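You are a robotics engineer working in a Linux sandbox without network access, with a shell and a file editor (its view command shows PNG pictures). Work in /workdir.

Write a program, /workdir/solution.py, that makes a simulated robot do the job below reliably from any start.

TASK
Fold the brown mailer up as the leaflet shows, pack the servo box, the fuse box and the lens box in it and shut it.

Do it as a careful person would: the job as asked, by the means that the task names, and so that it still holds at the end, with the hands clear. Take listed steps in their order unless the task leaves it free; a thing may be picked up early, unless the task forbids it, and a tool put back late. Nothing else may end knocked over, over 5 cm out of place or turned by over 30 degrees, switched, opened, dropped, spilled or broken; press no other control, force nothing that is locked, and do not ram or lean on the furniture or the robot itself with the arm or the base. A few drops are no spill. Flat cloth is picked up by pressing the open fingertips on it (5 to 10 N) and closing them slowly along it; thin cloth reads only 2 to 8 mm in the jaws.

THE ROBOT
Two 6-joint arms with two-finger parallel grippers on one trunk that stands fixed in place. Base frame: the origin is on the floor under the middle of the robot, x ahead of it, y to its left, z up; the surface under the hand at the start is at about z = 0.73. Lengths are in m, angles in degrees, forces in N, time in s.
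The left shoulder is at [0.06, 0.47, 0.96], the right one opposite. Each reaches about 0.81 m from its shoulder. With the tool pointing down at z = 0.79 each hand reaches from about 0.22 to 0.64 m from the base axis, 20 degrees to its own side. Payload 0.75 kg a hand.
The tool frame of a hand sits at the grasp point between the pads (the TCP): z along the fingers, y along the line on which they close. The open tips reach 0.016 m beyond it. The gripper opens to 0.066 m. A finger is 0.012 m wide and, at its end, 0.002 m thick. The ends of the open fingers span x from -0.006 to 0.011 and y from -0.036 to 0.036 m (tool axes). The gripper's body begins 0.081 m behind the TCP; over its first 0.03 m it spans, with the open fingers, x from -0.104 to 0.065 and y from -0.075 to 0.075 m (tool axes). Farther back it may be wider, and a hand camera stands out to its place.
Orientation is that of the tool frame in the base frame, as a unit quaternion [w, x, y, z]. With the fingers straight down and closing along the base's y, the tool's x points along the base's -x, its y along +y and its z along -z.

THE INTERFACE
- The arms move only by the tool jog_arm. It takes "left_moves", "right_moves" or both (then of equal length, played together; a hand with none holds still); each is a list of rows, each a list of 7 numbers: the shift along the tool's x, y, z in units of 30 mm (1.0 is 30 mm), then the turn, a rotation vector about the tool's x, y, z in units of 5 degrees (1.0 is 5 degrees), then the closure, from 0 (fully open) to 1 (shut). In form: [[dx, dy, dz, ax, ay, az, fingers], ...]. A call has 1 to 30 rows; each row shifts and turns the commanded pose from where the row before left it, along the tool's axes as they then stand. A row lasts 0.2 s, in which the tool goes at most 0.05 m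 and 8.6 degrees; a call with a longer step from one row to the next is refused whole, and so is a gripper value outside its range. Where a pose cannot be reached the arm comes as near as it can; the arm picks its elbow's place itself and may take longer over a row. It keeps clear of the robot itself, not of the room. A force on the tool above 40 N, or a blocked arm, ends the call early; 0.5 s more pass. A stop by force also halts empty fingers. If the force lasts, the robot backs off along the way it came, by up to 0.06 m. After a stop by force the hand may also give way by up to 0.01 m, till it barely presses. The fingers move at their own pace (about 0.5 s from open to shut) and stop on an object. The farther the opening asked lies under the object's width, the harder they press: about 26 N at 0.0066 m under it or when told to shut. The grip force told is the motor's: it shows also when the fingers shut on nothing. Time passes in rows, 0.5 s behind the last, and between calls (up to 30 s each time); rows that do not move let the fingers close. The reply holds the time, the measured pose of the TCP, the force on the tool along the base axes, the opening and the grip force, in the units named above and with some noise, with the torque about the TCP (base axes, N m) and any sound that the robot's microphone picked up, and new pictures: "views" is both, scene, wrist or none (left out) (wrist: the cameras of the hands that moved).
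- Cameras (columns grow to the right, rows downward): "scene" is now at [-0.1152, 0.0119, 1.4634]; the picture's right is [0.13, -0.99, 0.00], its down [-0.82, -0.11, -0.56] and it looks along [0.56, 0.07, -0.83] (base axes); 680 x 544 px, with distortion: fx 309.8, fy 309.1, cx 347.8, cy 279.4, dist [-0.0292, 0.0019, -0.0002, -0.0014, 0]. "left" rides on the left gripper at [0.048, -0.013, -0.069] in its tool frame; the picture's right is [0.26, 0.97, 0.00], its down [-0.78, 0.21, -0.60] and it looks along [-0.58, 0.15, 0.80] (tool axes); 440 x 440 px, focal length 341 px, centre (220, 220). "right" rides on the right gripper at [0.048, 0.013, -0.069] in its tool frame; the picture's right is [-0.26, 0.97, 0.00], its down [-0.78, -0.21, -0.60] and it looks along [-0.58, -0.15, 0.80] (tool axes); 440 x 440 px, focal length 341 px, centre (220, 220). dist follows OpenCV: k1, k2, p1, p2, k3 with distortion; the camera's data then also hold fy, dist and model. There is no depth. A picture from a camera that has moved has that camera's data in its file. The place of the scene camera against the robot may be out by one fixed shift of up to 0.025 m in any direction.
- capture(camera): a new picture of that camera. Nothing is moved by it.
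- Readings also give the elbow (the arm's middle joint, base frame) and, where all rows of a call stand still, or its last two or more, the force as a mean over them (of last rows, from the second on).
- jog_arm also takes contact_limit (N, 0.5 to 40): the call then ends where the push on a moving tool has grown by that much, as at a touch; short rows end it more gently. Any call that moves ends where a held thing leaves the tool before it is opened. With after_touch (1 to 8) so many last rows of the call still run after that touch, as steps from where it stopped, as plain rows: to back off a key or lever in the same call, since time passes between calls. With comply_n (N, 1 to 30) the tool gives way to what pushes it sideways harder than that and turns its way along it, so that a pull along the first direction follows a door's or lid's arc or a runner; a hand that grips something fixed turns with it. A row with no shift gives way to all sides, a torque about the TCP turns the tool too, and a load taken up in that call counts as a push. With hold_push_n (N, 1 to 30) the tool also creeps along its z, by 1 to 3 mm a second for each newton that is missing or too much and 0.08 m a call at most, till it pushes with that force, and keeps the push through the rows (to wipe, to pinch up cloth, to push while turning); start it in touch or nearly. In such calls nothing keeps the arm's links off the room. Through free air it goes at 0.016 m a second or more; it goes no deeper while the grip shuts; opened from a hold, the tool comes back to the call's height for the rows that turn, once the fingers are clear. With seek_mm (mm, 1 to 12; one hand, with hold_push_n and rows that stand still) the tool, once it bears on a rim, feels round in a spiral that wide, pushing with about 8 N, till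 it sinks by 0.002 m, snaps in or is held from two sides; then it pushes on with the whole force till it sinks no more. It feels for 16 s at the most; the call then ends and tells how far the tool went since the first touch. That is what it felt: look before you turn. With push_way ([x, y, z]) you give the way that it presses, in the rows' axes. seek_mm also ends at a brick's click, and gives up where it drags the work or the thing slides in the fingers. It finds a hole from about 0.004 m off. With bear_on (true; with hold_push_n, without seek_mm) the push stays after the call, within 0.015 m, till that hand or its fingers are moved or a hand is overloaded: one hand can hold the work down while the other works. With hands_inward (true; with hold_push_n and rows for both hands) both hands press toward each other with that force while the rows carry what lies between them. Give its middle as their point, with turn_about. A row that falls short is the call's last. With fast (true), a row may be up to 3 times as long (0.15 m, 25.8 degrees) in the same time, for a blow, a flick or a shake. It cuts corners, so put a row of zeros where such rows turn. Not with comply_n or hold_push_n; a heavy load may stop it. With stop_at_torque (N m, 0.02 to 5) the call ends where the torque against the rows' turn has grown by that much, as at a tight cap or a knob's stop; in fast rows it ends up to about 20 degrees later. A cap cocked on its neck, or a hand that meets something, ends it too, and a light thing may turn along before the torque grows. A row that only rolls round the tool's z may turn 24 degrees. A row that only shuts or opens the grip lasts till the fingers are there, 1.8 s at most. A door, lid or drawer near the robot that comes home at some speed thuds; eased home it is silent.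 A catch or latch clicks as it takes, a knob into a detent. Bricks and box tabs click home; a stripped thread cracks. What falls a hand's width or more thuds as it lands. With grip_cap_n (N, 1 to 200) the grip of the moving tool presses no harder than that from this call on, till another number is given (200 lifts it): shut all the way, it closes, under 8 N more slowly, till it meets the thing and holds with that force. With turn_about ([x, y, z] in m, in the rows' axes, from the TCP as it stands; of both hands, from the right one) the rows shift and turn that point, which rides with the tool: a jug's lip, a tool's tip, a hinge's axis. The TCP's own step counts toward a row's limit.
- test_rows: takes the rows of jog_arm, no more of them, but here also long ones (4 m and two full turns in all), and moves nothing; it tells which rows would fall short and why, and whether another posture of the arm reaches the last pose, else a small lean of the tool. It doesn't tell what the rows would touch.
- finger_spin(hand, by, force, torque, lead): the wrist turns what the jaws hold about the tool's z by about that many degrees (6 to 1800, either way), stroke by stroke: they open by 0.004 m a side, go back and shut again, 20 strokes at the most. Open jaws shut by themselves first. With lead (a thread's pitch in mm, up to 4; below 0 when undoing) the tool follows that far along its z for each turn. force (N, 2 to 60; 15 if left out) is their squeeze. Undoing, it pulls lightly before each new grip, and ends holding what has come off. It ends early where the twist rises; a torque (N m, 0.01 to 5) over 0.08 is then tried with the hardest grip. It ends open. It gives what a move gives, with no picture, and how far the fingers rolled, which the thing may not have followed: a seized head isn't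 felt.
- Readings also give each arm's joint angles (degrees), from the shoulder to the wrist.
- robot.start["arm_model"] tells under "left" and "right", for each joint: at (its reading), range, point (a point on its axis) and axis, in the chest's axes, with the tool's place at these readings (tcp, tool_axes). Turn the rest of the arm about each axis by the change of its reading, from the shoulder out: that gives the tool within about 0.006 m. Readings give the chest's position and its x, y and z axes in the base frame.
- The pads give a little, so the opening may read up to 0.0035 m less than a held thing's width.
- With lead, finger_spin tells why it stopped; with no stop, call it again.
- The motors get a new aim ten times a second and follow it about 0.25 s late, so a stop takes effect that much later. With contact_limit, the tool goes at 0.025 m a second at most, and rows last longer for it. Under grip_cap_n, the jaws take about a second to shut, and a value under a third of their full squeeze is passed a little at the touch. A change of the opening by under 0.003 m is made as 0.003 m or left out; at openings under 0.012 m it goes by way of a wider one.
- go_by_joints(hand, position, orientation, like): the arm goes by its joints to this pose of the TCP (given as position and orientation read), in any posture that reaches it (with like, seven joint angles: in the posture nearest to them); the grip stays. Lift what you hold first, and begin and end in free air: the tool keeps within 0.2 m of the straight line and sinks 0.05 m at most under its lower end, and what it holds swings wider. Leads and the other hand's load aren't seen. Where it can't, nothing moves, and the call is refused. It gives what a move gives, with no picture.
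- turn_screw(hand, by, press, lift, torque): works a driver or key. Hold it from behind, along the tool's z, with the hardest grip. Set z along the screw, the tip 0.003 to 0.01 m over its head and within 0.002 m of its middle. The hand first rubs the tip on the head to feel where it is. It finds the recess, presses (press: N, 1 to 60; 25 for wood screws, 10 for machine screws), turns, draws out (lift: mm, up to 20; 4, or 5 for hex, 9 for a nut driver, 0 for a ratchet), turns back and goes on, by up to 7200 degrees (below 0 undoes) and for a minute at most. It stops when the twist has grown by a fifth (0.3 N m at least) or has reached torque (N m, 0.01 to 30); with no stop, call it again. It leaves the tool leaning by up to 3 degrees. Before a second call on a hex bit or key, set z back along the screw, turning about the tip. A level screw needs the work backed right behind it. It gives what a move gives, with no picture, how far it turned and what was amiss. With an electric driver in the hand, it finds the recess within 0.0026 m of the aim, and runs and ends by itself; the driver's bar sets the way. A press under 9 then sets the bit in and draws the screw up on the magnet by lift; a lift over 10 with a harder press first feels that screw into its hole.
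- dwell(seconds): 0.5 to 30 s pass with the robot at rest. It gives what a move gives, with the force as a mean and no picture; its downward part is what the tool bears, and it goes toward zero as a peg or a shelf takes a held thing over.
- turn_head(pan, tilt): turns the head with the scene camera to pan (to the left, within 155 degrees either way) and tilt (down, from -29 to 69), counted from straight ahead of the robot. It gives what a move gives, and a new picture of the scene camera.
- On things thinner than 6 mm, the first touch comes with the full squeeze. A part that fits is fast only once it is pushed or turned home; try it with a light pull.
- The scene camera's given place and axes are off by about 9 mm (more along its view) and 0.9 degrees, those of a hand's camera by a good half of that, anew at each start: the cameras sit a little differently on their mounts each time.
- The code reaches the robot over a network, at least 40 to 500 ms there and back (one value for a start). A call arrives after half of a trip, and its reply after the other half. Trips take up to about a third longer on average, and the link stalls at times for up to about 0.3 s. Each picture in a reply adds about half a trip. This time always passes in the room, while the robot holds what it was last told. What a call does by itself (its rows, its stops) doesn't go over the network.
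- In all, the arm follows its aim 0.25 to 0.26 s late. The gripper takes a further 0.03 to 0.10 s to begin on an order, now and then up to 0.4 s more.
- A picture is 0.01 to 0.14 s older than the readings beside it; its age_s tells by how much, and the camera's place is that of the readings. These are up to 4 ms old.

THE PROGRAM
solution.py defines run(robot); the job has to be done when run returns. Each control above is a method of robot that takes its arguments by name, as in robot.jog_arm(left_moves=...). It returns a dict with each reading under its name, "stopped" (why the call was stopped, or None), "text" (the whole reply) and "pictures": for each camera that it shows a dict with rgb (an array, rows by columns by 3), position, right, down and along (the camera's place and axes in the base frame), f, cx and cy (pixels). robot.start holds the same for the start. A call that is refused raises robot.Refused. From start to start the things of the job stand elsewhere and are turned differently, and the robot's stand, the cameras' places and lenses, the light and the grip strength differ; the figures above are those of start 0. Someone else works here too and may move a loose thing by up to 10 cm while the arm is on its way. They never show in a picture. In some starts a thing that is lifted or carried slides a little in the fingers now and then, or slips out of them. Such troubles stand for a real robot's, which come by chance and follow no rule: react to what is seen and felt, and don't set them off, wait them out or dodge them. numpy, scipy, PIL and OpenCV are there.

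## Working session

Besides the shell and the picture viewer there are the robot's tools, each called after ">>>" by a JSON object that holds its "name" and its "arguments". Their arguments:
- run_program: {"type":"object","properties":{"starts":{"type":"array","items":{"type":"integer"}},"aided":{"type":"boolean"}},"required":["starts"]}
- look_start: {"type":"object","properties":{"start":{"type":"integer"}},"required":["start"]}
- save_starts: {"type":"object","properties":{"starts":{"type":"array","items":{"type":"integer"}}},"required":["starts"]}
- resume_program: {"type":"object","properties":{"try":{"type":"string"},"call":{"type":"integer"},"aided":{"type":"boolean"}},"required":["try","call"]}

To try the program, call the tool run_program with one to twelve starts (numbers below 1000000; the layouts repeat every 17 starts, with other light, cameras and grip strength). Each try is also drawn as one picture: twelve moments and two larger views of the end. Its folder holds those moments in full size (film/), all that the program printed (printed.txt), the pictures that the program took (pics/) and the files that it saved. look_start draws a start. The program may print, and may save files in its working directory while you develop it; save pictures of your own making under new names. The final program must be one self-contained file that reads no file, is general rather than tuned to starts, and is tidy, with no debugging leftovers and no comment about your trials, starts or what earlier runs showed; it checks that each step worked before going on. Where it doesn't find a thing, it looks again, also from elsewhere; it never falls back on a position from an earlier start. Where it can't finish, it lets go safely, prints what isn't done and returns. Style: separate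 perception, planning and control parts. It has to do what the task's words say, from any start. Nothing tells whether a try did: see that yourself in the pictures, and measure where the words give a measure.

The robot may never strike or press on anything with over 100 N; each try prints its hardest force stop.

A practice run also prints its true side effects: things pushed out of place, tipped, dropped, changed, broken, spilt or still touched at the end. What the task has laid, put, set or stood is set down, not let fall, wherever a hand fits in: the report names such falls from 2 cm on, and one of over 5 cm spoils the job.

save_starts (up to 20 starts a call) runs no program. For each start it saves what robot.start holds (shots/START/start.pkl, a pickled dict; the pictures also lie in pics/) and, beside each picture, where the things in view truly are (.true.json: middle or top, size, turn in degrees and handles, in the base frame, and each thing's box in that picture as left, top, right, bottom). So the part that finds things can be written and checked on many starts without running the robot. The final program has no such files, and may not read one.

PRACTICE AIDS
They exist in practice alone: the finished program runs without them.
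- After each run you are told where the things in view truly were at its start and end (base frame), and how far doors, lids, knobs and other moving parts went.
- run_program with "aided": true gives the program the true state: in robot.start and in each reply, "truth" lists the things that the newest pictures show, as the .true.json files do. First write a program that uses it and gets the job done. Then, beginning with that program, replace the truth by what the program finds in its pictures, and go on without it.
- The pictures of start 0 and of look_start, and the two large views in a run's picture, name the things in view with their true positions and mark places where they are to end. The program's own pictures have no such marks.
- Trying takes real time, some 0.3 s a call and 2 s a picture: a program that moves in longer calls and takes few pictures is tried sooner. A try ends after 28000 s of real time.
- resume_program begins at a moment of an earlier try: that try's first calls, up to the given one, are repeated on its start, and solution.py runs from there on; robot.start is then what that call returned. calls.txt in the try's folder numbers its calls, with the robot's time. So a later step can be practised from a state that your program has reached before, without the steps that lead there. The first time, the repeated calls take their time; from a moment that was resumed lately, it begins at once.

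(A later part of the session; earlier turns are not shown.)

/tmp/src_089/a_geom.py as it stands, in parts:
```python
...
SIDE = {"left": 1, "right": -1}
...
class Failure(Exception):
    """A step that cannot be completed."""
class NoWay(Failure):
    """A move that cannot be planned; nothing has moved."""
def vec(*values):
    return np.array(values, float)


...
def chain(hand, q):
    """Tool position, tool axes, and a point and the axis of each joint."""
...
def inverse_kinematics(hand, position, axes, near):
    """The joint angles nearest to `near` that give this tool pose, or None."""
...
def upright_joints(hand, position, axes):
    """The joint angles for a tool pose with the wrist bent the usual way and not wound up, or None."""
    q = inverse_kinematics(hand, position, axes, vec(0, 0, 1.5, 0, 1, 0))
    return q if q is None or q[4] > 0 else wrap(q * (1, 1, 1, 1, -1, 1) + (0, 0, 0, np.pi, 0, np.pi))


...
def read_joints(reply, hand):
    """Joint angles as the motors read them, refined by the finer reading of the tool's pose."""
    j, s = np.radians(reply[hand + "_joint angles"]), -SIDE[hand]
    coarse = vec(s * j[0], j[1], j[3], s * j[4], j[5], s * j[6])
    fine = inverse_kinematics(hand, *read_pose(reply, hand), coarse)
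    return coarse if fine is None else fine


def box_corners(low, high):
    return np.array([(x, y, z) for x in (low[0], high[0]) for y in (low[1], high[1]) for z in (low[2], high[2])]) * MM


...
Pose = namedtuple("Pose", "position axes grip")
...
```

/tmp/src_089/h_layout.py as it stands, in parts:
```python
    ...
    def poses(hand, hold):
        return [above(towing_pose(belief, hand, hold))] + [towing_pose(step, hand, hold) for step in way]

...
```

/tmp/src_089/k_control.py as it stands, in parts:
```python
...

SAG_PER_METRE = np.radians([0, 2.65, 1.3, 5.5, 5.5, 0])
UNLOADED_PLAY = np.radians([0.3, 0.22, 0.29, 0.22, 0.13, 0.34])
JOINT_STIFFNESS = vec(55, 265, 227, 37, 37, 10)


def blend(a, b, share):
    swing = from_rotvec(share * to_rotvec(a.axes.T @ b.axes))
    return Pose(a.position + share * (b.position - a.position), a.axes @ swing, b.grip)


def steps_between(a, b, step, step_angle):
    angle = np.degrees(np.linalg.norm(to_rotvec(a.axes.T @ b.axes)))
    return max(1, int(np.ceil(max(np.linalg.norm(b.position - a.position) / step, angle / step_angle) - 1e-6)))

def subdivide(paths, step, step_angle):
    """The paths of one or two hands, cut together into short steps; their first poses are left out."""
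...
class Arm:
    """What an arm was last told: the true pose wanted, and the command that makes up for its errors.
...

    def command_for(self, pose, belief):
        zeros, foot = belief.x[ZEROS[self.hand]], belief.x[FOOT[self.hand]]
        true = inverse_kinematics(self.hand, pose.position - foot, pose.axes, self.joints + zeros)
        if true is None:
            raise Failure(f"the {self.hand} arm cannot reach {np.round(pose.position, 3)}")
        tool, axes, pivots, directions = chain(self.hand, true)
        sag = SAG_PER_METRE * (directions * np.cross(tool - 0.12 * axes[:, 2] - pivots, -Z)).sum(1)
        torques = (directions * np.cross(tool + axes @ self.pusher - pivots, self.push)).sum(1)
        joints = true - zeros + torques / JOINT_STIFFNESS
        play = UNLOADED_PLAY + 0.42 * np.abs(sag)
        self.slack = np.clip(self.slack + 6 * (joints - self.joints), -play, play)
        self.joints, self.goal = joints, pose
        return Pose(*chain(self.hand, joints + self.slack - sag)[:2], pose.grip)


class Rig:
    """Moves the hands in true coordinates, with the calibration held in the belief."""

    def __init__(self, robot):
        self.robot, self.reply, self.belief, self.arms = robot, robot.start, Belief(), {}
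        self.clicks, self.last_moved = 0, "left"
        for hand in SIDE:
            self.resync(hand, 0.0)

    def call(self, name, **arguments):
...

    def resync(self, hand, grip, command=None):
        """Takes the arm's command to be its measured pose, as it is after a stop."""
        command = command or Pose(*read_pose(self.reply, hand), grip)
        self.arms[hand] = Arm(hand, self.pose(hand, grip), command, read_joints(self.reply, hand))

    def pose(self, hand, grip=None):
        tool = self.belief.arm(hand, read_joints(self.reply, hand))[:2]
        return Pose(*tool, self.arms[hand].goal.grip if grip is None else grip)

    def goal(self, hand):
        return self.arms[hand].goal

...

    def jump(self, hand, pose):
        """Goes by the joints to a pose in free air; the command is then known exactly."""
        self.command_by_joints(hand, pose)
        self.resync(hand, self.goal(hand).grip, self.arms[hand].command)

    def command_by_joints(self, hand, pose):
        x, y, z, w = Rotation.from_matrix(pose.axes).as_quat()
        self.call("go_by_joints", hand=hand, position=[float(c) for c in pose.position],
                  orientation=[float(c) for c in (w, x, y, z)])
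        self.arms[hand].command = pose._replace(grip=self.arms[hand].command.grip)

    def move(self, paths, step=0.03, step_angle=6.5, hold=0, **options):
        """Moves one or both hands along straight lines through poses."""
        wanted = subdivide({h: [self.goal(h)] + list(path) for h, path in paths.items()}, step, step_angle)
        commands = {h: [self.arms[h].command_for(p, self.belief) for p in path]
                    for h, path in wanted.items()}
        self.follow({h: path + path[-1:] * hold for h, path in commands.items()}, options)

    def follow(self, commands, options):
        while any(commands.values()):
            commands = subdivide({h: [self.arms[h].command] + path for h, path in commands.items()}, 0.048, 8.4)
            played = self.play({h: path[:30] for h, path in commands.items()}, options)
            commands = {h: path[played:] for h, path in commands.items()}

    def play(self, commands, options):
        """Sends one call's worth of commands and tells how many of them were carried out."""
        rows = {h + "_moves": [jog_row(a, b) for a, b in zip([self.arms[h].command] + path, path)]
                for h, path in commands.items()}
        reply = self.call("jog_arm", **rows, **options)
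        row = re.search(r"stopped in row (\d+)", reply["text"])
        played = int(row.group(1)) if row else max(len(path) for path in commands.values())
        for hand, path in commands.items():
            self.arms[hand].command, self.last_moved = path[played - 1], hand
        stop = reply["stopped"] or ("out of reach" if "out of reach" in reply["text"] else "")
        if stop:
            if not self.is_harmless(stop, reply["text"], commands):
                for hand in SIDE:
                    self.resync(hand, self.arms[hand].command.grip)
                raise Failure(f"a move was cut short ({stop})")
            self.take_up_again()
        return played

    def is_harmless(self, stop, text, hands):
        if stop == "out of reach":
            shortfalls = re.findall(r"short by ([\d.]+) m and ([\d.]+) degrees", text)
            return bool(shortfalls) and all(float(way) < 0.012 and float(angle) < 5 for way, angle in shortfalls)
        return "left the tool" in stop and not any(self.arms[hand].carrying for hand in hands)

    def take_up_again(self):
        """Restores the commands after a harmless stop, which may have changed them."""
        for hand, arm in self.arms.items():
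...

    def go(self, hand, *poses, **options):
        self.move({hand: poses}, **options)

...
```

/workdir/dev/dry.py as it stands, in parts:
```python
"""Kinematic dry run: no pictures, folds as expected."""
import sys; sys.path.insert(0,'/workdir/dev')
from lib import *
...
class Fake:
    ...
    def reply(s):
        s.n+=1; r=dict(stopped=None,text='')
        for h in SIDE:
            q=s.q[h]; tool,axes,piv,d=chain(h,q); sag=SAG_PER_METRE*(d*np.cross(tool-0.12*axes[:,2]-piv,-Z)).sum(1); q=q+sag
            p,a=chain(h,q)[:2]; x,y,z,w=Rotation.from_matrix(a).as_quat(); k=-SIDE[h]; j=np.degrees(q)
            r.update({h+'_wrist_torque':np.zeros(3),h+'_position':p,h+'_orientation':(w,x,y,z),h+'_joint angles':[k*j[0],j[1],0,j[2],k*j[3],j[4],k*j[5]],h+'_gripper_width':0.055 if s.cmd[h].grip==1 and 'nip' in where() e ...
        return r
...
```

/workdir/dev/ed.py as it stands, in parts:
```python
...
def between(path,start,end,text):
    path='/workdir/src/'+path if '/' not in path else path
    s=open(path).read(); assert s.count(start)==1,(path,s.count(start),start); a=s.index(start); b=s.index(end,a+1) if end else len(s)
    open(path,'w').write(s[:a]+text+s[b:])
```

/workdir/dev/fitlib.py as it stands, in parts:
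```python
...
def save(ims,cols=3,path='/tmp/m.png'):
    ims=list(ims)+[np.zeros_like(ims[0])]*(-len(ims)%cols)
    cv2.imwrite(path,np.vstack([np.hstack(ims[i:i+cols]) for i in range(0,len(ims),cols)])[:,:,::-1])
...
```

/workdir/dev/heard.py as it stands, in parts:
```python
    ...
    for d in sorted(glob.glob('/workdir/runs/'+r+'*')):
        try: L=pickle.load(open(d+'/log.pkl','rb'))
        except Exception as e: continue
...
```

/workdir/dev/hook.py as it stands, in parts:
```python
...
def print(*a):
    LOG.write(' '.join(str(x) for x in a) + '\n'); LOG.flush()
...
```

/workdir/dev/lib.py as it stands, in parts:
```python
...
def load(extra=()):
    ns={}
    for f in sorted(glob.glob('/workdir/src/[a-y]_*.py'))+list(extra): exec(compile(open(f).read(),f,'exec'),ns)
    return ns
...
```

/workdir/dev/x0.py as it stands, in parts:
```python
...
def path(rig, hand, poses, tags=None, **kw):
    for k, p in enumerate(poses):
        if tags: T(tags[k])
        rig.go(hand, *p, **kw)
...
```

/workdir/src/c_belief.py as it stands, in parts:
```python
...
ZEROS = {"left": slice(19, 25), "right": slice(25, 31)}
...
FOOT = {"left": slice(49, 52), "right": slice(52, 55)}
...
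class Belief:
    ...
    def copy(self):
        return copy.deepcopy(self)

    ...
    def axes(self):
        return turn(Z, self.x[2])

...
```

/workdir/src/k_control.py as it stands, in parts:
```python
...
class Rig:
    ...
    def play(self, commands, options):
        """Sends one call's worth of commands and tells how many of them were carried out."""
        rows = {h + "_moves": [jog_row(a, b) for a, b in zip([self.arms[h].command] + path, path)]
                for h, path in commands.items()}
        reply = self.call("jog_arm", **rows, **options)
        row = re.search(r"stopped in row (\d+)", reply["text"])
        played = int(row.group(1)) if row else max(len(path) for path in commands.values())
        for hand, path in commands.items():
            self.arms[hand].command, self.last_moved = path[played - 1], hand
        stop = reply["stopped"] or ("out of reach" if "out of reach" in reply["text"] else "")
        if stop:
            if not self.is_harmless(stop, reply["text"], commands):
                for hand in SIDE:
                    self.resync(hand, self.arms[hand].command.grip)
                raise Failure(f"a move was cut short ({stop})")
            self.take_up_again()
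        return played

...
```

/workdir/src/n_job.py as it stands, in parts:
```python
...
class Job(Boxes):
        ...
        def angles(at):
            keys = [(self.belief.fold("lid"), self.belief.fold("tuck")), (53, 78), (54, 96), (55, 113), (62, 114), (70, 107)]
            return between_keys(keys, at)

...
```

```bash
cd /workdir; cat src/h_layout.py | cut -c1-170
```

```text
def work_places(bay):
    """Where the mailer is to lie (x, y, yaw): while it is flat, and once its back wall is up."""
    y = np.clip(0, bay.right + 0.245, bay.right + 0.31)
    return vec(min(0.28, bay.far - 0.29), y, 0), vec(0.38, y, 0)


def supposed(belief, place, folds=()):
    """The belief with the mailer at another place and, where given, with other folds."""
    other = belief.copy()
    other.x[POSE] = place
    for name in folds:
        other.x[FOLD[name]] = np.radians(folds[name])
    return other


def lies_at(belief, place, distance, degrees):
    off = belief.x[POSE] - place
    return np.hypot(*off[:2]) < distance and abs(off[2]) < np.radians(degrees)


def tow_holds(belief, hand):
    spots = [(hand + " outer", 0, 135), (hand + " outer", 40, 135), (hand + " outer", 20, 132), (hand + " outer", 0, 122),
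             (hand + " back ear", 86, 118), (hand + " wing", 175, 105), ("lid", 190, 55), ("back", 86, 55), ("floor", 0, 55)]
    return [TowHold(*spot, angles) for spot in spots if all(abs(belief.fold(name)) < 4 for name in lineage(spot[0]))
            for angles in ((32, 0, -90), (25, 0, 0), (15, 15, 90), (25, 25, -90), (15, -15, 90), (20, 10, 0))]


def tow_plan(belief, obstacles_with, place):
    """A hold on the mailer for each hand, and how far toward a place they can tow it."""
    def poses(hand, hold):
        return [above(towing_pose(belief, hand, hold))] + [towing_pose(step, hand, hold) for step in way]

    def fits(hand, hold):
        return all(around[hand].room_at(pose, table=False) > 7 * MM
                   for around, pose in zip(obstacles[:1] + obstacles, poses(hand, hold)))

    def apart(holds):
        return all(cKDTree(body_cloud(left)).query(body_cloud(right))[0].min() > 0.03
                   for left, right in zip(*map(poses, SIDE, holds)))

    start = belief.x[POSE]
    for share in (1, 0.5, 0.25):
        way = [supposed(belief, start + k * share * (place - start)) for k in (0, 0.25, 0.5, 0.75, 1)]
        obstacles = [obstacles_with(belief=step) for step in way]
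        options = [[hold for hold in tow_holds(belief, hand) if fits(hand, hold)] for hand in SIDE]
        for holds in itertools.product(*options):
            if apart(holds):
                return dict(zip(SIDE, holds)), way[-1].x[POSE]
    raise NoWay("the hands cannot reach the mailer to tow it")


FLAT_WORK_ROOM = ((-30, 30, -245, 245), (150, 218, 130, 245))  # rectangles of u and v; v counts toward the lead hand
UPRIGHT_WORK_ROOM = ((-170, 62, -225, 225), (-110, 100, -172, 172), (-25, 65, -260, 260))


def lead_hand(bay):
    """The hand that reaches best over the middle of the work."""
    return "left" if work_places(bay)[0][1] > -0.03 else "right"


def work_room(bay, place, rectangles):
    """The outlines of the room that the hands need on the table round the mailer."""
    scale = vec(1, SIDE[lead_hand(bay)]) * MM
    return [place[:2] + np.array([(u0, v0), (u1, v0), (u1, v1), (u0, v1)]) * scale for u0, u1, v0, v1 in rectangles]


def swept_room(belief, place):
    """The outlines that the mailer's low panels pass through on the way to a place."""
    return [outline[:, :2] for step in np.linspace(belief.x[POSE], place, 12)
            for outline in panel_outlines(supposed(belief, step).frames()).values()
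            if outline[:, 2].min() < TABLE + 0.025]


class Zones:
    """Parts of the table that are to be free of boxes."""

    def __init__(self, outlines):
        self.grid = TableMap(2 * MM, (0, -0.6), (0.8, 1.3))
        free = np.ones(self.grid.places.shape[:2], np.uint8)
        for outline in outlines:
            cv2.fillPoly(free, [self.cells(outline)[:, ::-1].astype(np.int32)], 0)
        self.distance = cv2.distanceTransform(free, cv2.DIST_L2, 5) * self.grid.cell

    def cells(self, points):
        return np.round((points[:, :2] - self.grid.places[0, 0]) / self.grid.cell).astype(int)

    def gap(self, box):
        return self.distance[tuple(self.cells(box_rim(box)).T)].min()


def box_rim(box):
    shares = np.array([(a, b, 0) for a in (-0.5, -0.25, 0, 0.25, 0.5) for b in (-0.5, 0, 0.5)])
    return box.place + (shares * BOX_SIZE[box.name]) @ rot(Z, box.yaw).T


Grasp = namedtuple("Grasp", "hand quarter tilt")  # with an even quarter turn the jaws span the box's width
GRASPS = list(itertools.starmap(Grasp, itertools.product(SIDE, range(4), (0, 10, 18, 26, -12, -24))))
HOVER = 0.07
SLOTS = {"servo": (6, -32, 0), "fuse": (26, 25, 90), "lens": (-19, 25, 90)}  # u, v, yaw
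OPEN_BOX = {"front": 90, "back": 90, **{f"{side} {part}": 90 for side in SIDE
                                        for part in ("front ear", "back ear", "outer", "top", "inner")}}


def grasp_width(box, grasp):
    return BOX_SIZE[box.name][1 - grasp.quarter % 2]


def grasp_pose(box, grasp, play=18):
    """The hand round a box with its jaws `play` millimetres wider than the box."""
    axes = rot(Z, box.yaw + 90 * grasp.quarter) @ DOWN @ rot(Y, grasp.tilt)
    return at_tip(box.place + 7 * MM * Z, axes, grip_for(grasp_width(box, grasp) / MM + play))


def hover_pose(box, grasp):
    """From where the hand's camera looks at a box that it is to grip or has set down."""
    pose = grasp_pose(box, grasp)
    return shifted(pose, -HOVER * pose.axes[:, 2])


def way_in(box, grasp, inside):
    """From where a box is lowered to its place, and to where the hand backs off."""
    pose = grasp_pose(box, grasp, 5)
    return shifted(pose, -0.085 * pose.axes[:, 2] if inside else 0.03 * Z)


def slot(belief, name):
    u, v, yaw = SLOTS[name]
    return Box(name, belief.point(u, v, CARD / MM), np.degrees(belief.x[2]) + yaw)


def is_packed(belief, box):
    return np.all(np.abs((box_rim(box) - belief.point(4, 0, 0)) @ belief.axes[:, :2]) < vec(48, 74) * MM)


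def rated_grasps(box, obstacles, grasps=GRASPS):
    """The grasps that fit round a box where it stands, each with the room that it has."""
    rated = {}
    for grasp in grasps:
        pose = grasp_pose(box, grasp)
        room = min(obstacles[grasp.hand].room_at(stop, table=False) for stop in (pose, shifted(pose, 0.03 * Z), hover_pose(box, grasp)))
        if room > 4 * MM:
            rated[grasp] = min(room, (FULL_OPENING - grasp_width(box, grasp)) / 2)
    return rated


def best_transfer(grasps, target, obstacles, inside):
    """Of some rated grasps, the one with the most room for setting the box down at a target: (grasp, target) or None.

    The target may come back turned by half a turn.
    """
    best, most = None, 2 * MM
    for (grasp, room), half_turn in itertools.product(grasps.items(), (0, 180)):
        turned = target._replace(yaw=target.yaw + half_turn)
        for pose in (grasp_pose(turned, grasp, 5), way_in(turned, grasp, inside)):
            room = min(room, 0.02, obstacles[grasp.hand].room_at(pose, table=False)) if room > most else room
        if room > most:
            best, most = (grasp, turned), room
    return best


def parking_plan(box, grasps, bay, obstacles, zones, later, target, packing_obstacles):
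    """A grasp and a place outside some zones for a box, or None.

    Near places are preferred, those outside the zones `later`, and those from which one grasp takes the box to its target.
    """
    packing = [grasp for grasp in GRASPS if best_transfer({grasp: 1}, target, packing_obstacles, True)]
    places = [Box(box.name, vec(x, y, TABLE), yaw) for x in np.arange(bay.far - 0.03, 0.22, -0.0125)
              for y in np.arange(bay.right + 0.032, bay.left - 0.02, 0.0125) for yaw in (0, 90, 45, 135)]
    costed = [(np.linalg.norm(place.place - box.place) + 0.3 * bool(later and later.gap(place) < 6 * MM), place)
              for place in places if within_bay(bay, box_rim(place)) and zones.gap(place) > 6 * MM]
    best, least = None, np.inf
    for cost, place in sorted(costed, key=lambda item: item[0]):
        if cost < min(least, 0.75) and abs(place.place[1] - box.place[1]) < 0.3:
            cost += 0 if rated_grasps(place, packing_obstacles, packing) else 0.2 if later else np.inf
            transfer = cost < least and best_transfer(grasps, place, obstacles, False)
            if transfer:
                best, least = transfer, cost
    return best


def within_bay(bay, points):
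    return np.all((points[:, :2] > (0.2, bay.right + 0.012)) & (points[:, :2] < (bay.far - 0.008, bay.left)))
```

```bash
cd /workdir; cat > /tmp/st.py <<'E'
import sys; sys.path.insert(0,'/workdir/dev')
from lib import *
import glob,pickle,re,collections
C=collections.Counter()
for d in sorted(glob.glob('/workdir/runs/0[789]*')):
    try: L=pickle.load(open(d+'/log.pkl','rb'))
    except Exception: continue
    for i,e in enumerate(L):
        t=e['reply']['text']
        for l in t.split('\n'):
            if 'out of reach' in l: C[(d.split('/')[-1],e.get('tag','')[-30:],re.sub(r'row \d+:? ?','',l[l.index('can:')+4:])[:110])]+=1
        if e['reply'].get('stopped') and 'force' in e['reply']['stopped'] and d[14:17]>='085':
            out=[]
            for h in SIDE:
                q=read_joints(e['reply'],h); tool,axes,piv,dd=chain(h,q); sag=SAG_PER_METRE*(dd*np.cross(tool-0.12*axes[:,2]-piv,-Z)).sum(1)
                out.append((h,(1000*(chain(h,q-sag)[0]-tool)).round(0)))
            txt=[x for x in open(d+'/log.txt') if re.match(r'#(\d+) \S*let_go/back_out',x) and e['n']<int(x[1:].split()[0])<e['n']+16]
            print(d.split('/')[-1],e['n'],out,[ (x.split()[2][0],x.split()[3]) for x in txt], 'backed' if 'back' in t.split('stopped')[1][:300] else '')
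for k,v in C.items(): print(v,k)
E
python3 /tmp/st.py | cut -c1-230 | tail -40
```

```text
085_start11 494 [('left', array([ 4., -2., 19.])), ('right', array([ 4.,  5., 15.]))] [('l', 'e1,-2,12'), ('r', 'e1,1,12')] 
085_start11 652 [('left', array([ 3., -4., 11.])), ('right', array([ 4.,  5., 15.]))] [('l', 'e1,-1,9'), ('r', 'e0,1,11')] 
085_start2 467 [('left', array([ 4., -3., 22.])), ('right', array([ 4.,  4., 11.]))] [('l', 'e1,-1,17'), ('r', 'e2,0,8')] 
085_start2 543 [('left', array([ 3., -5., 14.])), ('right', array([ 4.,  4., 11.]))] [('l', 'e2,-2,11'), ('r', 'e2,2,9')] 
085_start2 644 [('left', array([ 3., -5., 14.])), ('right', array([ 4.,  4., 11.]))] [('l', 'e1,-2,11'), ('r', 'e2,2,9')] 
085_start9 438 [('left', array([ 4., -3., 21.])), ('right', array([ 4.,  5., 12.]))] [('l', 'e-1,-2,16'), ('r', 'e3,2,10')] 
085_start9 588 [('left', array([ 3., -5., 13.])), ('right', array([ 4.,  5., 12.]))] [('l', 'e2,-2,11'), ('r', 'e2,1,10')] 
085_start9 630 [('left', array([ 3., -5., 13.])), ('right', array([ 4.,  5., 12.]))] [('l', 'e1,-2,12'), ('r', 'e2,3,10')] 
090_start0 573 [('left', array([ 3., -5., 13.])), ('right', array([ 3.,  5., 14.]))] [('r', 'e0,1,10'), ('l', 'e1,-4,11')] 
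090_start0 601 [('left', array([ 3., -5., 13.])), ('right', array([ 3.,  5., 14.]))] [('r', 'e1,4,10'), ('l', 'e2,-3,11')] 
090_start0 642 [('left', array([ 4., -5., 13.])), ('right', array([ 3.,  5., 13.]))] [('r', 'e2,4,9'), ('l', 'e1,-5,10')] 
090_start0 683 [('left', array([ 4., -5., 13.])), ('right', array([ 4.,  5., 14.]))] [('r', 'e1,5,10'), ('l', 'e2,-5,10')] 
1 ('079_start8', 'tow/tow', " (the arm would meet the robot's body; short by 0.004 m and 0.0 degrees)")
1 ('079_start8', 'anchor/bear_on/approach', " (the arm would meet the robot's body; short by 0.028 m and 0.0 degrees)")
2 ('079_start8', 'anchor/bear_on/approach', " (the arm would meet the robot's body; short by 0.006 m and 0.0 degrees)")
1 ('082_start0', 'by_the_tuck/bend', " (the arm would meet the robot's body; short by 0.01 m and 1.0 degrees)")
1 ('082_start0', 'by_the_tuck/bend', " (the arm would meet the robot's body; short by 0.006 m and 0.0 degrees)")
1 ('082_start0', 'by_the_tuck/bend', " (the arm would meet the robot's body; short by 0.004 m and 0.0 degrees)")
1 ('082_start11', 'by_the_tuck/bend', " (the arm would meet the robot's body; short by 0.004 m and 0.0 degrees)")
1 ('082_start11', 'by_the_tuck/bend', " (the arm would meet the robot's body; short by 0.006 m and 0.0 degrees)")
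1 ('082_start4', 'by_the_tuck/bend', " (the arm would meet the robot's body; short by 0.004 m and 0.0 degrees)")
1 ('082_start4', 'by_the_tuck/bend', " (the arm would meet the robot's body; short by 0.005 m and 0.0 degrees)")
1 ('082_start8', 'anchor/bear_on/press', " (the arm would meet the robot's body; short by 0.012 m and 2.0 degrees)")
2 ('082_start8', 'anchor/bear_on/press', " (the arm would meet the robot's body; short by 0.014 m and 2.0 degrees)")
1 ('084_start7', 'by_the_tuck/bend', " (the arm would meet the robot's body; short by 0.006 m and 0.0 degrees)")
1 ('084_start7', 'by_the_tuck/bend', " (the arm would meet the robot's body; short by 0.005 m and 0.0 degrees)")
1 ('085_start7', 'let_go/grip', ' (joint 2 at its end (1 is at the shoulder); short by 0.007 m and 3.0 degrees)')
1 ('085_start7', 'let_go', ' (joint 2 at its end (1 is at the shoulder); short by 0.012 m and 2.0 degrees)')
1 ('085_start7', 'let_go/grip', ' (joint 2 at its end (1 is at the shoulder); short by 0.01 m and 3.0 degrees)')
1 ('085_start7', 'let_go', ' (joint 2 at its end (1 is at the shoulder); short by 0.019 m and 2.0 degrees)')
1 ('085_start7', 'let_go/grip', ' (joint 2 at its end (1 is at the shoulder); short by 0.013 m and 4.0 degrees)')
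1 ('085_start7', 'let_go/grip', ' (joint 2 at its end (1 is at the shoulder); short by 0.008 m and 3.0 degrees)')
1 ('085_start7', 'let_go', ' (joint 2 at its end (1 is at the shoulder); short by 0.009 m and 1.0 degrees)')
1 ('086_start9', 'let_go/back_out', ' (joint 6 at its end (1 is at the shoulder); short by 0.014 m and 1.0 degrees)')
1 ('090_start8', 'lock_side/stand_walls', ' (joint 6 at its end (1 is at the shoulder); short by 0.008 m and 2.0 degrees)')
1 ('090_start8', 'lock_side/let_go', ' (joint 6 at its end (1 is at the shoulder); short by 0.004 m and 1.0 degrees)')
1 ('090_start8', 'lock_side/let_go/travel', ' (joint 4 at its end (1 is at the shoulder); short by 0.004 m and 4.0 degrees)')
2 ('090_start8', 'fold_wall/roll_wall/approach', ' (joint 6 at its end (1 is at the shoulder); short by 0.02 m and 1.0 degrees)')
1 ('090_start8', 'fold_wall/roll_wall/approach', ' (joint 6 at its end (1 is at the shoulder); short by 0.017 m and 0.0 degrees)')
1 ('090_start8', 'fold_wall/roll_wall/approach', ' (joint 6 at its end (1 is at the shoulder); short by 0.018 m and 0.0 degrees)')
```

```bash
cd /workdir; dev/E <<'X'
between('k_control.py','SAG_PER_METRE =','def blend(','''SAG_PER_METRE = np.radians([0, 2.65, 1.3, 5.5, 5.5, 0])
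UNLOADED_PLAY = np.radians([0.3, 0.22, 0.29, 0.22, 0.13, 0.34])
JOINT_STIFFNESS = vec(55, 265, 227, 37, 37, 10)
JOINT_RANGE = np.radians([(-174.5, -103.5, 2.5, -174.5, -104.5, -174.5), (174.5, 69.5, 177.5, 174.5, 125.5, 174.5)])


def sag_at(hand, joints):
    """How far the hand's weight turns each joint."""
    tool, axes, pivots, directions = chain(hand, joints)
    return SAG_PER_METRE * (directions * np.cross(tool - 0.12 * axes[:, 2] - pivots, -Z)).sum(1)


''')
between('k_control.py','    def command_for(self, pose, belief):','class Rig:','''    def command_for(self, pose, belief):
        zeros, foot = belief.x[ZEROS[self.hand]], belief.x[FOOT[self.hand]]
        true = inverse_kinematics(self.hand, pose.position - foot, pose.axes, self.joints + zeros)
        if true is None:
            raise NoWay(f"the {self.hand} arm cannot reach {np.round(pose.position, 3)}")
        tool, axes, pivots, directions = chain(self.hand, true)
        torques = (directions * np.cross(tool + axes @ self.pusher - pivots, self.push)).sum(1)
        joints, sag = true - zeros + torques / JOINT_STIFFNESS, sag_at(self.hand, true)
        play = UNLOADED_PLAY + 0.42 * np.abs(sag)
        self.slack = np.clip(self.slack + 6 * (joints - self.joints), -play, play)
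        self.joints, self.goal = joints, pose
        wanted = joints + self.slack - sag
        allowed = np.clip(wanted, *JOINT_RANGE)
        if np.abs(wanted - allowed).max() > np.radians(4):
            raise NoWay(f"a joint of the {self.hand} arm is at its end")
        return Pose(*chain(self.hand, allowed)[:2], pose.grip)


''')
between('k_control.py','    def resync(self, hand, grip, command=None):','    def pose(self, hand','''    def resting_command(self, hand, grip):
        """The command that keeps an arm where it is; a stop leaves both arms with theirs."""
        joints = read_joints(self.reply, hand)
        return Pose(*chain(hand, joints - 0.8 * sag_at(hand, joints))[:2], grip)

    def resync(self, hand, command):
        """Takes the arm to be where it is wanted, under a given command."""
        self.arms[hand] = Arm(hand, self.pose(hand, command.grip), command, read_joints(self.reply, hand))

''')
between('k_control.py','    def jump(self, hand, pose):','    def follow(self','''    def jump(self, hand, pose):
        """Goes by the joints to a pose in free air; the wrist is then unwound and the command is known exactly."""
        x, y, z, w = map(float, Rotation.from_matrix(pose.axes).as_quat())
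        self.call("go_by_joints", hand=hand, position=pose.position.tolist(), orientation=[w, x, y, z],
                  like=joint_readings(hand, upright_joints(hand, pose.position, pose.axes)))
        self.resync(hand, pose._replace(grip=self.goal(hand).grip))

    def move(self, paths, step=0.03, step_angle=6.5, hold=0, **options):
        """Moves one or both hands along straight lines through poses."""
        wanted = subdivide({h: [self.goal(h)] + list(path) for h, path in paths.items()}, step, step_angle)
        arms = {h: copy.copy(self.arms[h]) for h in paths}
        commands = {h: [arms[h].command_for(pose, self.belief) for pose in path] for h, path in wanted.items()}
        self.arms.update(arms)
        self.follow({h: path + path[-1:] * hold for h, path in commands.items()}, options)

''')
between('k_control.py','        stop = reply["stopped"] or','    def go(self, hand','''        stop = reply["stopped"] or ("out of reach" if "out of reach" in reply["text"] else "")
        if "left the tool" in stop and not any(self.arms[hand].carrying for hand in commands):
            self.take_up_again()
        elif stop:
            for hand in SIDE:
                self.resync(hand, self.resting_command(hand, self.arms[hand].command.grip))
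            raise Failure(f"a move was cut short ({stop})")
        return played

    def take_up_again(self):
        """Restores the commands after a harmless stop."""
        commands = {hand: [arm.command] for hand, arm in self.arms.items()}
        for hand, arm in self.arms.items():
            arm.command = self.resting_command(hand, arm.command.grip)
        self.follow(commands, {})

''')
sub('k_control.py','            self.resync(hand, 0.0)\n','            self.resync(hand, self.resting_command(hand, 0.0))\n')
sub('a_geom.py','''def box_corners(low''','''def joint_readings(hand, joints):
    """The seven angles that the robot reads for some joint angles."""
    q, s = np.degrees(joints).tolist(), -SIDE[hand]
    return [s * q[0], q[1], 0.0, q[2], s * q[3], q[4], s * q[5]]


def box_corners(low''')
X
dev/L 090_start1 594 612 200; grep -h SIGHT runs/090_*/log.txt | grep -E 'pack.*transfer (left|right)|transfer/inspect' | grep -v pick | cut -c1-120 | head -40
```

```text
#594 SIGHT pack/transfer/inspect right servo True 395,-63,0 true 390,-65,742,-179
== 594 t=1223 pack the fuse box M377,-33,0 f=89 b=89 lt=88 li=91 rfe=90 ro=90 rt=84 ri=96
#595 pick/go_home/travel r:-108,-365,212 e10,4,-1 F5,2,1 w66.0/0 | M377,-33,0 f=89 rfe=90 ro=90 rt=84 ri=96
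#596 pick/go_home/travel r:-119,-368,215 e-1,0,2 F5,3,1 w66.0/0 | M377,-33,0 f=89 rfe=90 ro=90 rt=84 ri=96
#597 transfer/pick/travel l:14,270,71 e-3,1,2 F0,0,2 w65.5/0 | M377,-33,0 f=89 b=89 lfe=90 lbe=90 lo=90 lt=88 li=91
#598 SIGHT pack/transfer/pick left fuse True 399,270,0 true 396,265,739,0
#599 pack/transfer/pick l:18,302,32 e-1,2,0 F1,-2,3 w65.5/0 | M377,-33,0 f=89 b=89 lfe=90 lo=90 lt=88 li=91
#600 transfer/pick/land l:19,297,7 e-1,-1,-0 F-4,4,2 w65.5/0 | M377,-33,0 f=89 b=89 lfe=90 lo=90 lt=88 li=91
#601 transfer/pick/grip l:21,295,6 e1,-2,-1 F1,-1,2 w49.1/15 | M377,-33,0 f=89 b=89 lfe=90 lo=90 lt=88 li=91
#602 pack/transfer l:18,301,31 e-1,1,-1 F5,-4,-4 w49.1/16 | M377,-33,0 f=89 b=89 lfe=90 lo=90 lt=88 li=91
#603 pack/transfer l:-14,26,85 e-3,1,-1 F-3,8,-0 w49.1/16 | M377,-33,0 f=89 b=89 lfe=90 lo=90 lt=88 li=91 rt=84 ri=96
#604 pack/transfer l:30,26,15 e1,2,-1 F-4,8,2 w49.1/16 | M377,-33,0 f=89 b=89 lfe=90 lo=90 lt=88 li=91 ro=90 rt=84 ri=96
#605 pack/transfer l:31,26,10 e2,1,0 F-3,6,2 w49.1/16 | M377,-33,0 f=89 b=89 lfe=90 lo=90 lt=88 li=91 ro=90 rt=84 ri=96
#606 pack/transfer/grip l:31,26,10 e2,1,0 F-3,6,2 w55.1/0 | M377,-33,0 f=89 b=89 lfe=90 lo=90 lt=88 li=91 ro=90 rt=84 ri=96
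#607 pack/transfer l:-13,25,87 e-2,-0,0 F5,-9,-3 w55.1/0 | M377,-33,0 f=89 b=89 lfe=90 lo=90 lt=88 li=91 rt=84 ri=96
#608 SIGHT pack/transfer left fuse True 420,-4,90 true 414,-8,742,-90
== 608 t=1259 pack the fuse box M377,-33,0 f=89 b=89 lfe=90 lo=90 lt=88 li=91 rt=84 ri=96
While trying to pack the fuse box: no free place for the fuse box.
#609 pack/let_go/grip l:-15,24,90 e-3,-1,4 F3,-7,-3 w65.1/0 | M377,-33,0 f=89 b=89 lfe=90 lo=90 lt=88 li=91 rt=84 ri=96
#610 pack/let_go l:-15,22,98 e-4,-3,0 F0,-1,-5 w65.1/0 | M377,-33,0 f=89 b=89 lfe=90 lo=90 lt=88 li=91 rt=84 ri=96
#611 pack/let_go/back_out l:-39,24,153 e-1,-1,1 F0,-0,-3 w65.1/0 | M377,-33,0 f=89 b=89 lfe=90 lo=90 lt=88 li=91 rt=84
#612 pack/let_go/travel l:-44,364,224 e65,-69,11 F4,-3,1 w65.1/0 | M377,-33,0 f=89 lfe=90 lo=90 lt=88
#592 SIGHT pack/transfer right servo False  true 390,-65,742,-179
#594 SIGHT pack/transfer/inspect right servo True 395,-63,0 true 390,-65,742,-179
#608 SIGHT pack/transfer left fuse True 420,-4,90 true 414,-8,742,-90
#604 SIGHT pack/park/transfer right servo True 483,-137,90 true 483,-135,739,-90
#619 SIGHT pack/transfer right servo True 401,26,0 true 402,30,742,-180
#634 SIGHT pack/transfer left fuse True 415,84,90 true 416,88,742,88
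#652 SIGHT pack/transfer left lens False  true 371,88,742,89
#655 SIGHT pack/transfer/inspect left lens True 378,86,90 true 371,88,742,89
#609 SIGHT pack/transfer right servo True 397,-66,3 true 394,-64,742,3
#624 SIGHT pack/transfer left fuse True 414,-8,90 true 410,-5,742,-88
#639 SIGHT pack/transfer left lens False  true 364,-7,742,93
#642 SIGHT pack/transfer/inspect left lens True 368,-9,92 true 364,-7,742,93
#553 SIGHT pack/transfer right servo True 403,-59,3 true 401,-60,742,2
#567 SIGHT pack/park/transfer left fuse True 276,275,0 true 275,273,739,0
#580 SIGHT pack/transfer left fuse True 419,-0,90 true 417,-2,742,-89
#592 SIGHT pack/transfer left lens False  true 367,-4,742,-88
#595 SIGHT pack/transfer/inspect left lens False  true 367,-4,742,-88
#598 SIGHT pack/transfer/inspect left lens False  true 367,-4,742,-88
#557 SIGHT pack/park/transfer right servo True 517,-150,46 true 507,-156,739,-134
#572 SIGHT pack/transfer right servo True 395,-12,0 true 387,-18,742,180
#587 SIGHT pack/transfer left fuse True 416,45,90 true 406,39,742,-92
#599 SIGHT pack/transfer left lens False  true 361,38,742,-90
#602 SIGHT pack/transfer/inspect left lens False  true 361,38,742,-90
#605 SIGHT pack/transfer/inspect left lens False  true 361,38,742,-90
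#563 SIGHT pack/transfer right servo True 396,-45,2 true 391,-46,742,1
#577 SIGHT pack/transfer left fuse True 416,12,90 true 411,13,742,-91
#591 SIGHT pack/transfer left lens False  true 362,14,742,-89
#594 SIGHT pack/transfer/inspect left lens False  true 362,14,742,-89
#597 SIGHT pack/transfer/inspect left lens False  true 362,14,742,-89
#579 SIGHT pack/transfer right servo True 394,-41,0 true 392,-46,742,0
#594 SIGHT pack/transfer left fuse True 415,14,90 true 410,10,742,89
#611 SIGHT pack/transfer left lens False  true 362,10,742,90
#614 SIGHT pack/transfer/inspect left lens False  true 362,10,742,90
#617 SIGHT pack/transfer/inspect left lens True 367,14,90 true 362,10,742,90
#651 SIGHT pack/transfer right servo True 392,-45,0 true 389,-45,742,-179
#666 SIGHT pack/transfer left fuse True 411,16,90 true 408,15,742,-90
#680 SIGHT pack/transfer left lens False  true 365,17,742,90
#683 SIGHT pack/transfer/inspect left lens True 367,17,90 true 365,17,742,90
```

```bash
cd /workdir; cat src/d_table.py | cut -c1-170; ls runs/090_start13/pics | grep -E '^0?(59[0-9]|6[0-3][0-9])' | head -30; grep -E 'SIGHT' runs/090_start13/log.txt | tail -12 | cut -c1-120
```

```text
Bay = namedtuple("Bay", "right left far clearings")
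Box = namedtuple("Box", "name place yaw")
BOX_SIZE = {"servo": vec(58, 36, 18) * MM, "fuse": vec(50, 34, 18) * MM, "lens": vec(44, 36, 18) * MM}
BOX_HEIGHT = 18 * MM


def survey_bay(belief, view):
    """The working place: from the table's right edge to the yellow line, and up to the leaflet's foot."""
    grid, camera = TableMap(3 * MM), belief.camera(view)
    seen = grid.sample(camera, 1 - robot_mask(belief, view), 0) > 0.99
    red, green, blue = np.moveaxis(np.log(grid.sample(camera, view.smooth, 0) + 4), 2, 0)
    plain = seen & ~(grid.sample(camera, card_mask(view), 0) > 0)
    near = (grid.xs < 0.56)[:, None]
    yellow = (plain & near & (green - blue > 0.5) & (red - green < 0.25)).sum(0) * (grid.ys > belief.x[1])
    steps = np.abs(np.roll(green, 2, 1) - np.roll(green, -2, 1)) * (plain & np.roll(plain, 3, 1) & np.roll(plain, -3, 1))
    edge = (np.minimum(steps, 0.3) * near).sum(0) * (grid.ys < belief.x[1] - 0.15) * (grid.ys > -0.48)
    if yellow.max() < 15 or edge.max() < 2:
        return None
    right, left = grid.ys[edge.argmax()], grid.ys[yellow > 0.7 * yellow.max()].min() + 5 * MM
    middle = (grid.ys > right + 0.08) & (grid.ys < left - 0.12)
    rise = (np.roll(green, -3, 0) - green > 0.08) & plain & np.roll(plain, -3, 0)
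    foot = np.flatnonzero((rise[:, middle].mean(1) > 0.4) & (grid.xs > 0.5))
    return Bay(right, left, grid.xs[foot[0]], []) if len(foot) else None


def key_colour(name, colours):
    """Where the colour that marks a box is: the servo's blue, the fuse label's red, the lens box's black."""
    red, green, blue = np.moveaxis(np.log(colours + 4), -1, 0)
    if name == "servo":
        return (blue - red > 0.55) & (blue > np.log(60))
    if name == "fuse":
        return (red - green > 0.14) & (red - green > 0.72 * (red - blue))
    return (green < np.log(0.5 * np.percentile(colours[..., 1], 75))) & (np.abs(red - blue) < 0.25)


def spot_boxes(belief, view, name, bay):
    """Places in and just beside the bay where a patch of the box's colour is."""
    grid, camera = TableMap(2 * MM, (0.15, bay.right - 0.01), (bay.far - 0.15, bay.left - bay.right + 0.11)), belief.camera(view)
    height = 0.8 * BOX_HEIGHT
    colours = grid.sample(camera, view.smooth, height)
    patches = key_colour(name, colours) & (grid.sample(camera, 1 - robot_mask(belief, view, 0), height) > 0.99)
    patches = cv2.morphologyEx(patches.astype(np.uint8), cv2.MORPH_CLOSE, np.ones((5, 5), np.uint8))
    _, _, stats, centres = cv2.connectedComponentsWithStats(patches)
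    smallest, largest = (12, 350) if name == "fuse" else (70, 1100)
    return [grid.places[0, 0] + grid.cell * centre[::-1] for (_, _, width, length, area), centre in zip(stats, centres)
            if smallest < area < largest and 4 < min(width, length) and max(width, length) < 48]


def fit_box(belief, view, name, near, base=0.0, reach=28):
    """The box whose top best matches a hand's view within `reach` mm of a place, or None; it stands at height `base`."""
    length, width = np.round(BOX_SIZE[name][:2] / MM).astype(int)
    half, camera = reach + 42, belief.camera(view)
    grid = TableMap(MM, near[:2] - half * MM, [(2 * half + 1.5) * MM] * 2)
    colours = grid.sample(camera, view.smooth, base + BOX_HEIGHT)
    seen = grid.sample(camera, 1 - robot_mask(belief, view, 0), base + BOX_HEIGHT) > 0.99
    key = key_colour(name, colours)
    white = ~key_colour("lens", colours) & (np.ptp(np.log(colours + 4), axis=2) < 0.2)
    layers = np.dstack([np.log(colours[..., ::2] + 8), seen, white if name == "fuse" else key]).astype(np.float32)
    inner = np.zeros((length + 1, width + 1), np.float32)
    inner[2:-2, 2:-2], inner[4:-4, 4:-4] = 1, 0
    ends, flanks = np.zeros_like(inner), np.zeros_like(inner)
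    ends[[0, -1], 2:-2], flanks[2:-2, [0, -1]] = 1, 1
    best = (0,)
    for yaw in np.arange(0, 180, 1.5):
        turned = cv2.warpAffine(layers, cv2.getRotationMatrix2D((half, half), -yaw, 1), seen.shape)
        score = 0
        for axis, sides in ((0, ends), (1, flanks)):
            step = np.abs(np.roll(turned, 1, axis) - np.roll(turned, -1, axis))[..., :2].max(2)
            strength = np.where(turned[..., 2] > 0.99, step / (step + 0.06), 0.3).astype(np.float32)
            score += cv2.matchTemplate(strength, sides / sides.sum(), cv2.TM_CCORR) / 3
        score += cv2.matchTemplate(turned[..., 3].copy(), inner / inner.sum(), cv2.TM_CCORR) / 3
        cell = np.unravel_index(score.argmax(), score.shape)
        best = max(best, (score[cell], yaw, cell[0] + length / 2 - half, cell[1] + width / 2 - half))
    score, yaw, along, across = best
    box = Box(name, vec(*near[:2], TABLE + base) + rot(Z, yaw) @ vec(along, across, 0) * MM, yaw)
    top = np.all(np.abs((grid.places - box.place[:2]) @ rot(Z, yaw)[:2, :2]) < BOX_SIZE[name][:2] / 2 - 2 * MM, 2)
    marked = key[top].mean()
    labelled = 0.05 < marked < 0.5 if name == "fuse" else 0.4 < marked < 0.95
    return box if score > 0.74 and labelled and seen[top].mean() > 0.8 else None
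600_left.json
600_left.png
602_left.json
602_left.png
613_left.json
613_left.png
615_left.json
615_left.png
625_left.json
625_left.png
629_left.json
629_left.png
632_left.json
632_left.png
634_scene.json
634_scene.png
636_right.json
636_right.png
639_right.json
639_right.png
#592 SIGHT pack/transfer left lens False  true 367,-4,742,-88
#595 SIGHT pack/transfer/inspect left lens False  true 367,-4,742,-88
#598 SIGHT pack/transfer/inspect left lens False  true 367,-4,742,-88
#602 SIGHT transfer/find_box/inspect right lens False  true 367,-4,742,-88
#605 SIGHT transfer/find_box/inspect right lens False  true 367,-4,742,-88
#608 SIGHT transfer/find_box/inspect left lens False  true 367,-4,742,-88
#611 SIGHT transfer/find_box/inspect right lens False  true 367,-4,742,-88
#614 SIGHT transfer/find_box/inspect right lens False  true 367,-4,742,-88
#620 SIGHT transfer/find_box/inspect right lens False  true 367,-4,742,-88
#623 SIGHT transfer/find_box/inspect right lens False  true 367,-4,742,-88
#632 SIGHT transfer/find_box/inspect right lens False  true 367,-4,742,-88
#634 SIGHT transfer/find_box/inspect right lens True 371,-3,90 true 367,-4,742,-88
```

```bash
cd /workdir; python3 - <<'E'
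from PIL import Image
import glob
fs=[]
for r,ns in (('090_start13',(592,595,598,634)),('090_start4',(591,594,597)),('090_start1',(592,))):
    L=sorted(glob.glob(f'runs/{r}/pics/*.png'))
    import pickle
    log=pickle.load(open(f'runs/{r}/log.pkl','rb'))
    caps=[e['n'] for e in log if e['name']=='capture']
    L=[f for f in L if not f.split('/')[-1].startswith('000')]
    print(len(caps),len(L))
    for n in ns: fs.append(L[caps.index(n)] if len(caps)==len(L) else None)
print(fs)
W=Image.new('RGB',(1760,880))
for i,f in enumerate(fs):
    if f: W.paste(Image.open(f).resize((440,440)),(440*(i%4),440*(i//4)))
W.save('/tmp/m.png')
E
cat dev/relook.py | head -30 | cut -c1-200
```

```text
224 224
206 206
173 173
['runs/090_start13/pics/625_left.png', 'runs/090_start13/pics/629_left.png', 'runs/090_start13/pics/632_left.png', 'runs/090_start13/pics/669_right.png', 'runs/090_start4/pics/618_left.png', 'runs/090_start4/pics/621_left.png', 'runs/090_start4/pics/625_left.png', 'runs/090_start1/pics/623_right.png']
"""relook.py run n...: redo the LOOK that ended at call n"""
import sys,os; sys.path.insert(0,'/workdir/dev')
from fitlib import *
def group(C,n):
    g=[n]
    while 'scene' not in C[g[0]]['reply']['pictures']: g.insert(0,g[0]-1)
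    return [C[k] for k in g]
def report(b,E):
    T={}
    for e in E: T.update({n:e['truth'][t]['now'] for n,t in TRUE_NAME.items() if t in e['seen']})
    d=b.x[POSE]-true_pose(E[-1]['truth'])
    return f"dP{1000*d[0]:.1f},{1000*d[1]:.1f},{np.degrees(d[2]):.1f} "+' '.join(f"{short(n)}={b.fold(n):.0f}~{np.degrees(b.spread(FOLD[n])):.0f}({T.get(n,np.nan):.0f})" for n in HINGES if abs(b.fold(
if __name__=='__main__':
    C=captures(sys.argv[1]); ims=[]
    for n in map(int,sys.argv[2:]):
        E=group(C,n); b=belief_of(E[0]); V=[view_of(e) for e in E]; t=time.time(); o=updated(b,V,eval(os.environ.get("FORMER","{}")))
        print(n,f'{time.time()-t:.1f}s score {o.score:.0f}',o.seen,[short(m) for m in o.missed],report(o.belief,E))
        ims+=[cv2.resize(overlay(o.belief,v),(660,660)) for v in V]
    save(ims[:6],3 if len(ims)!=4 else 2)
```

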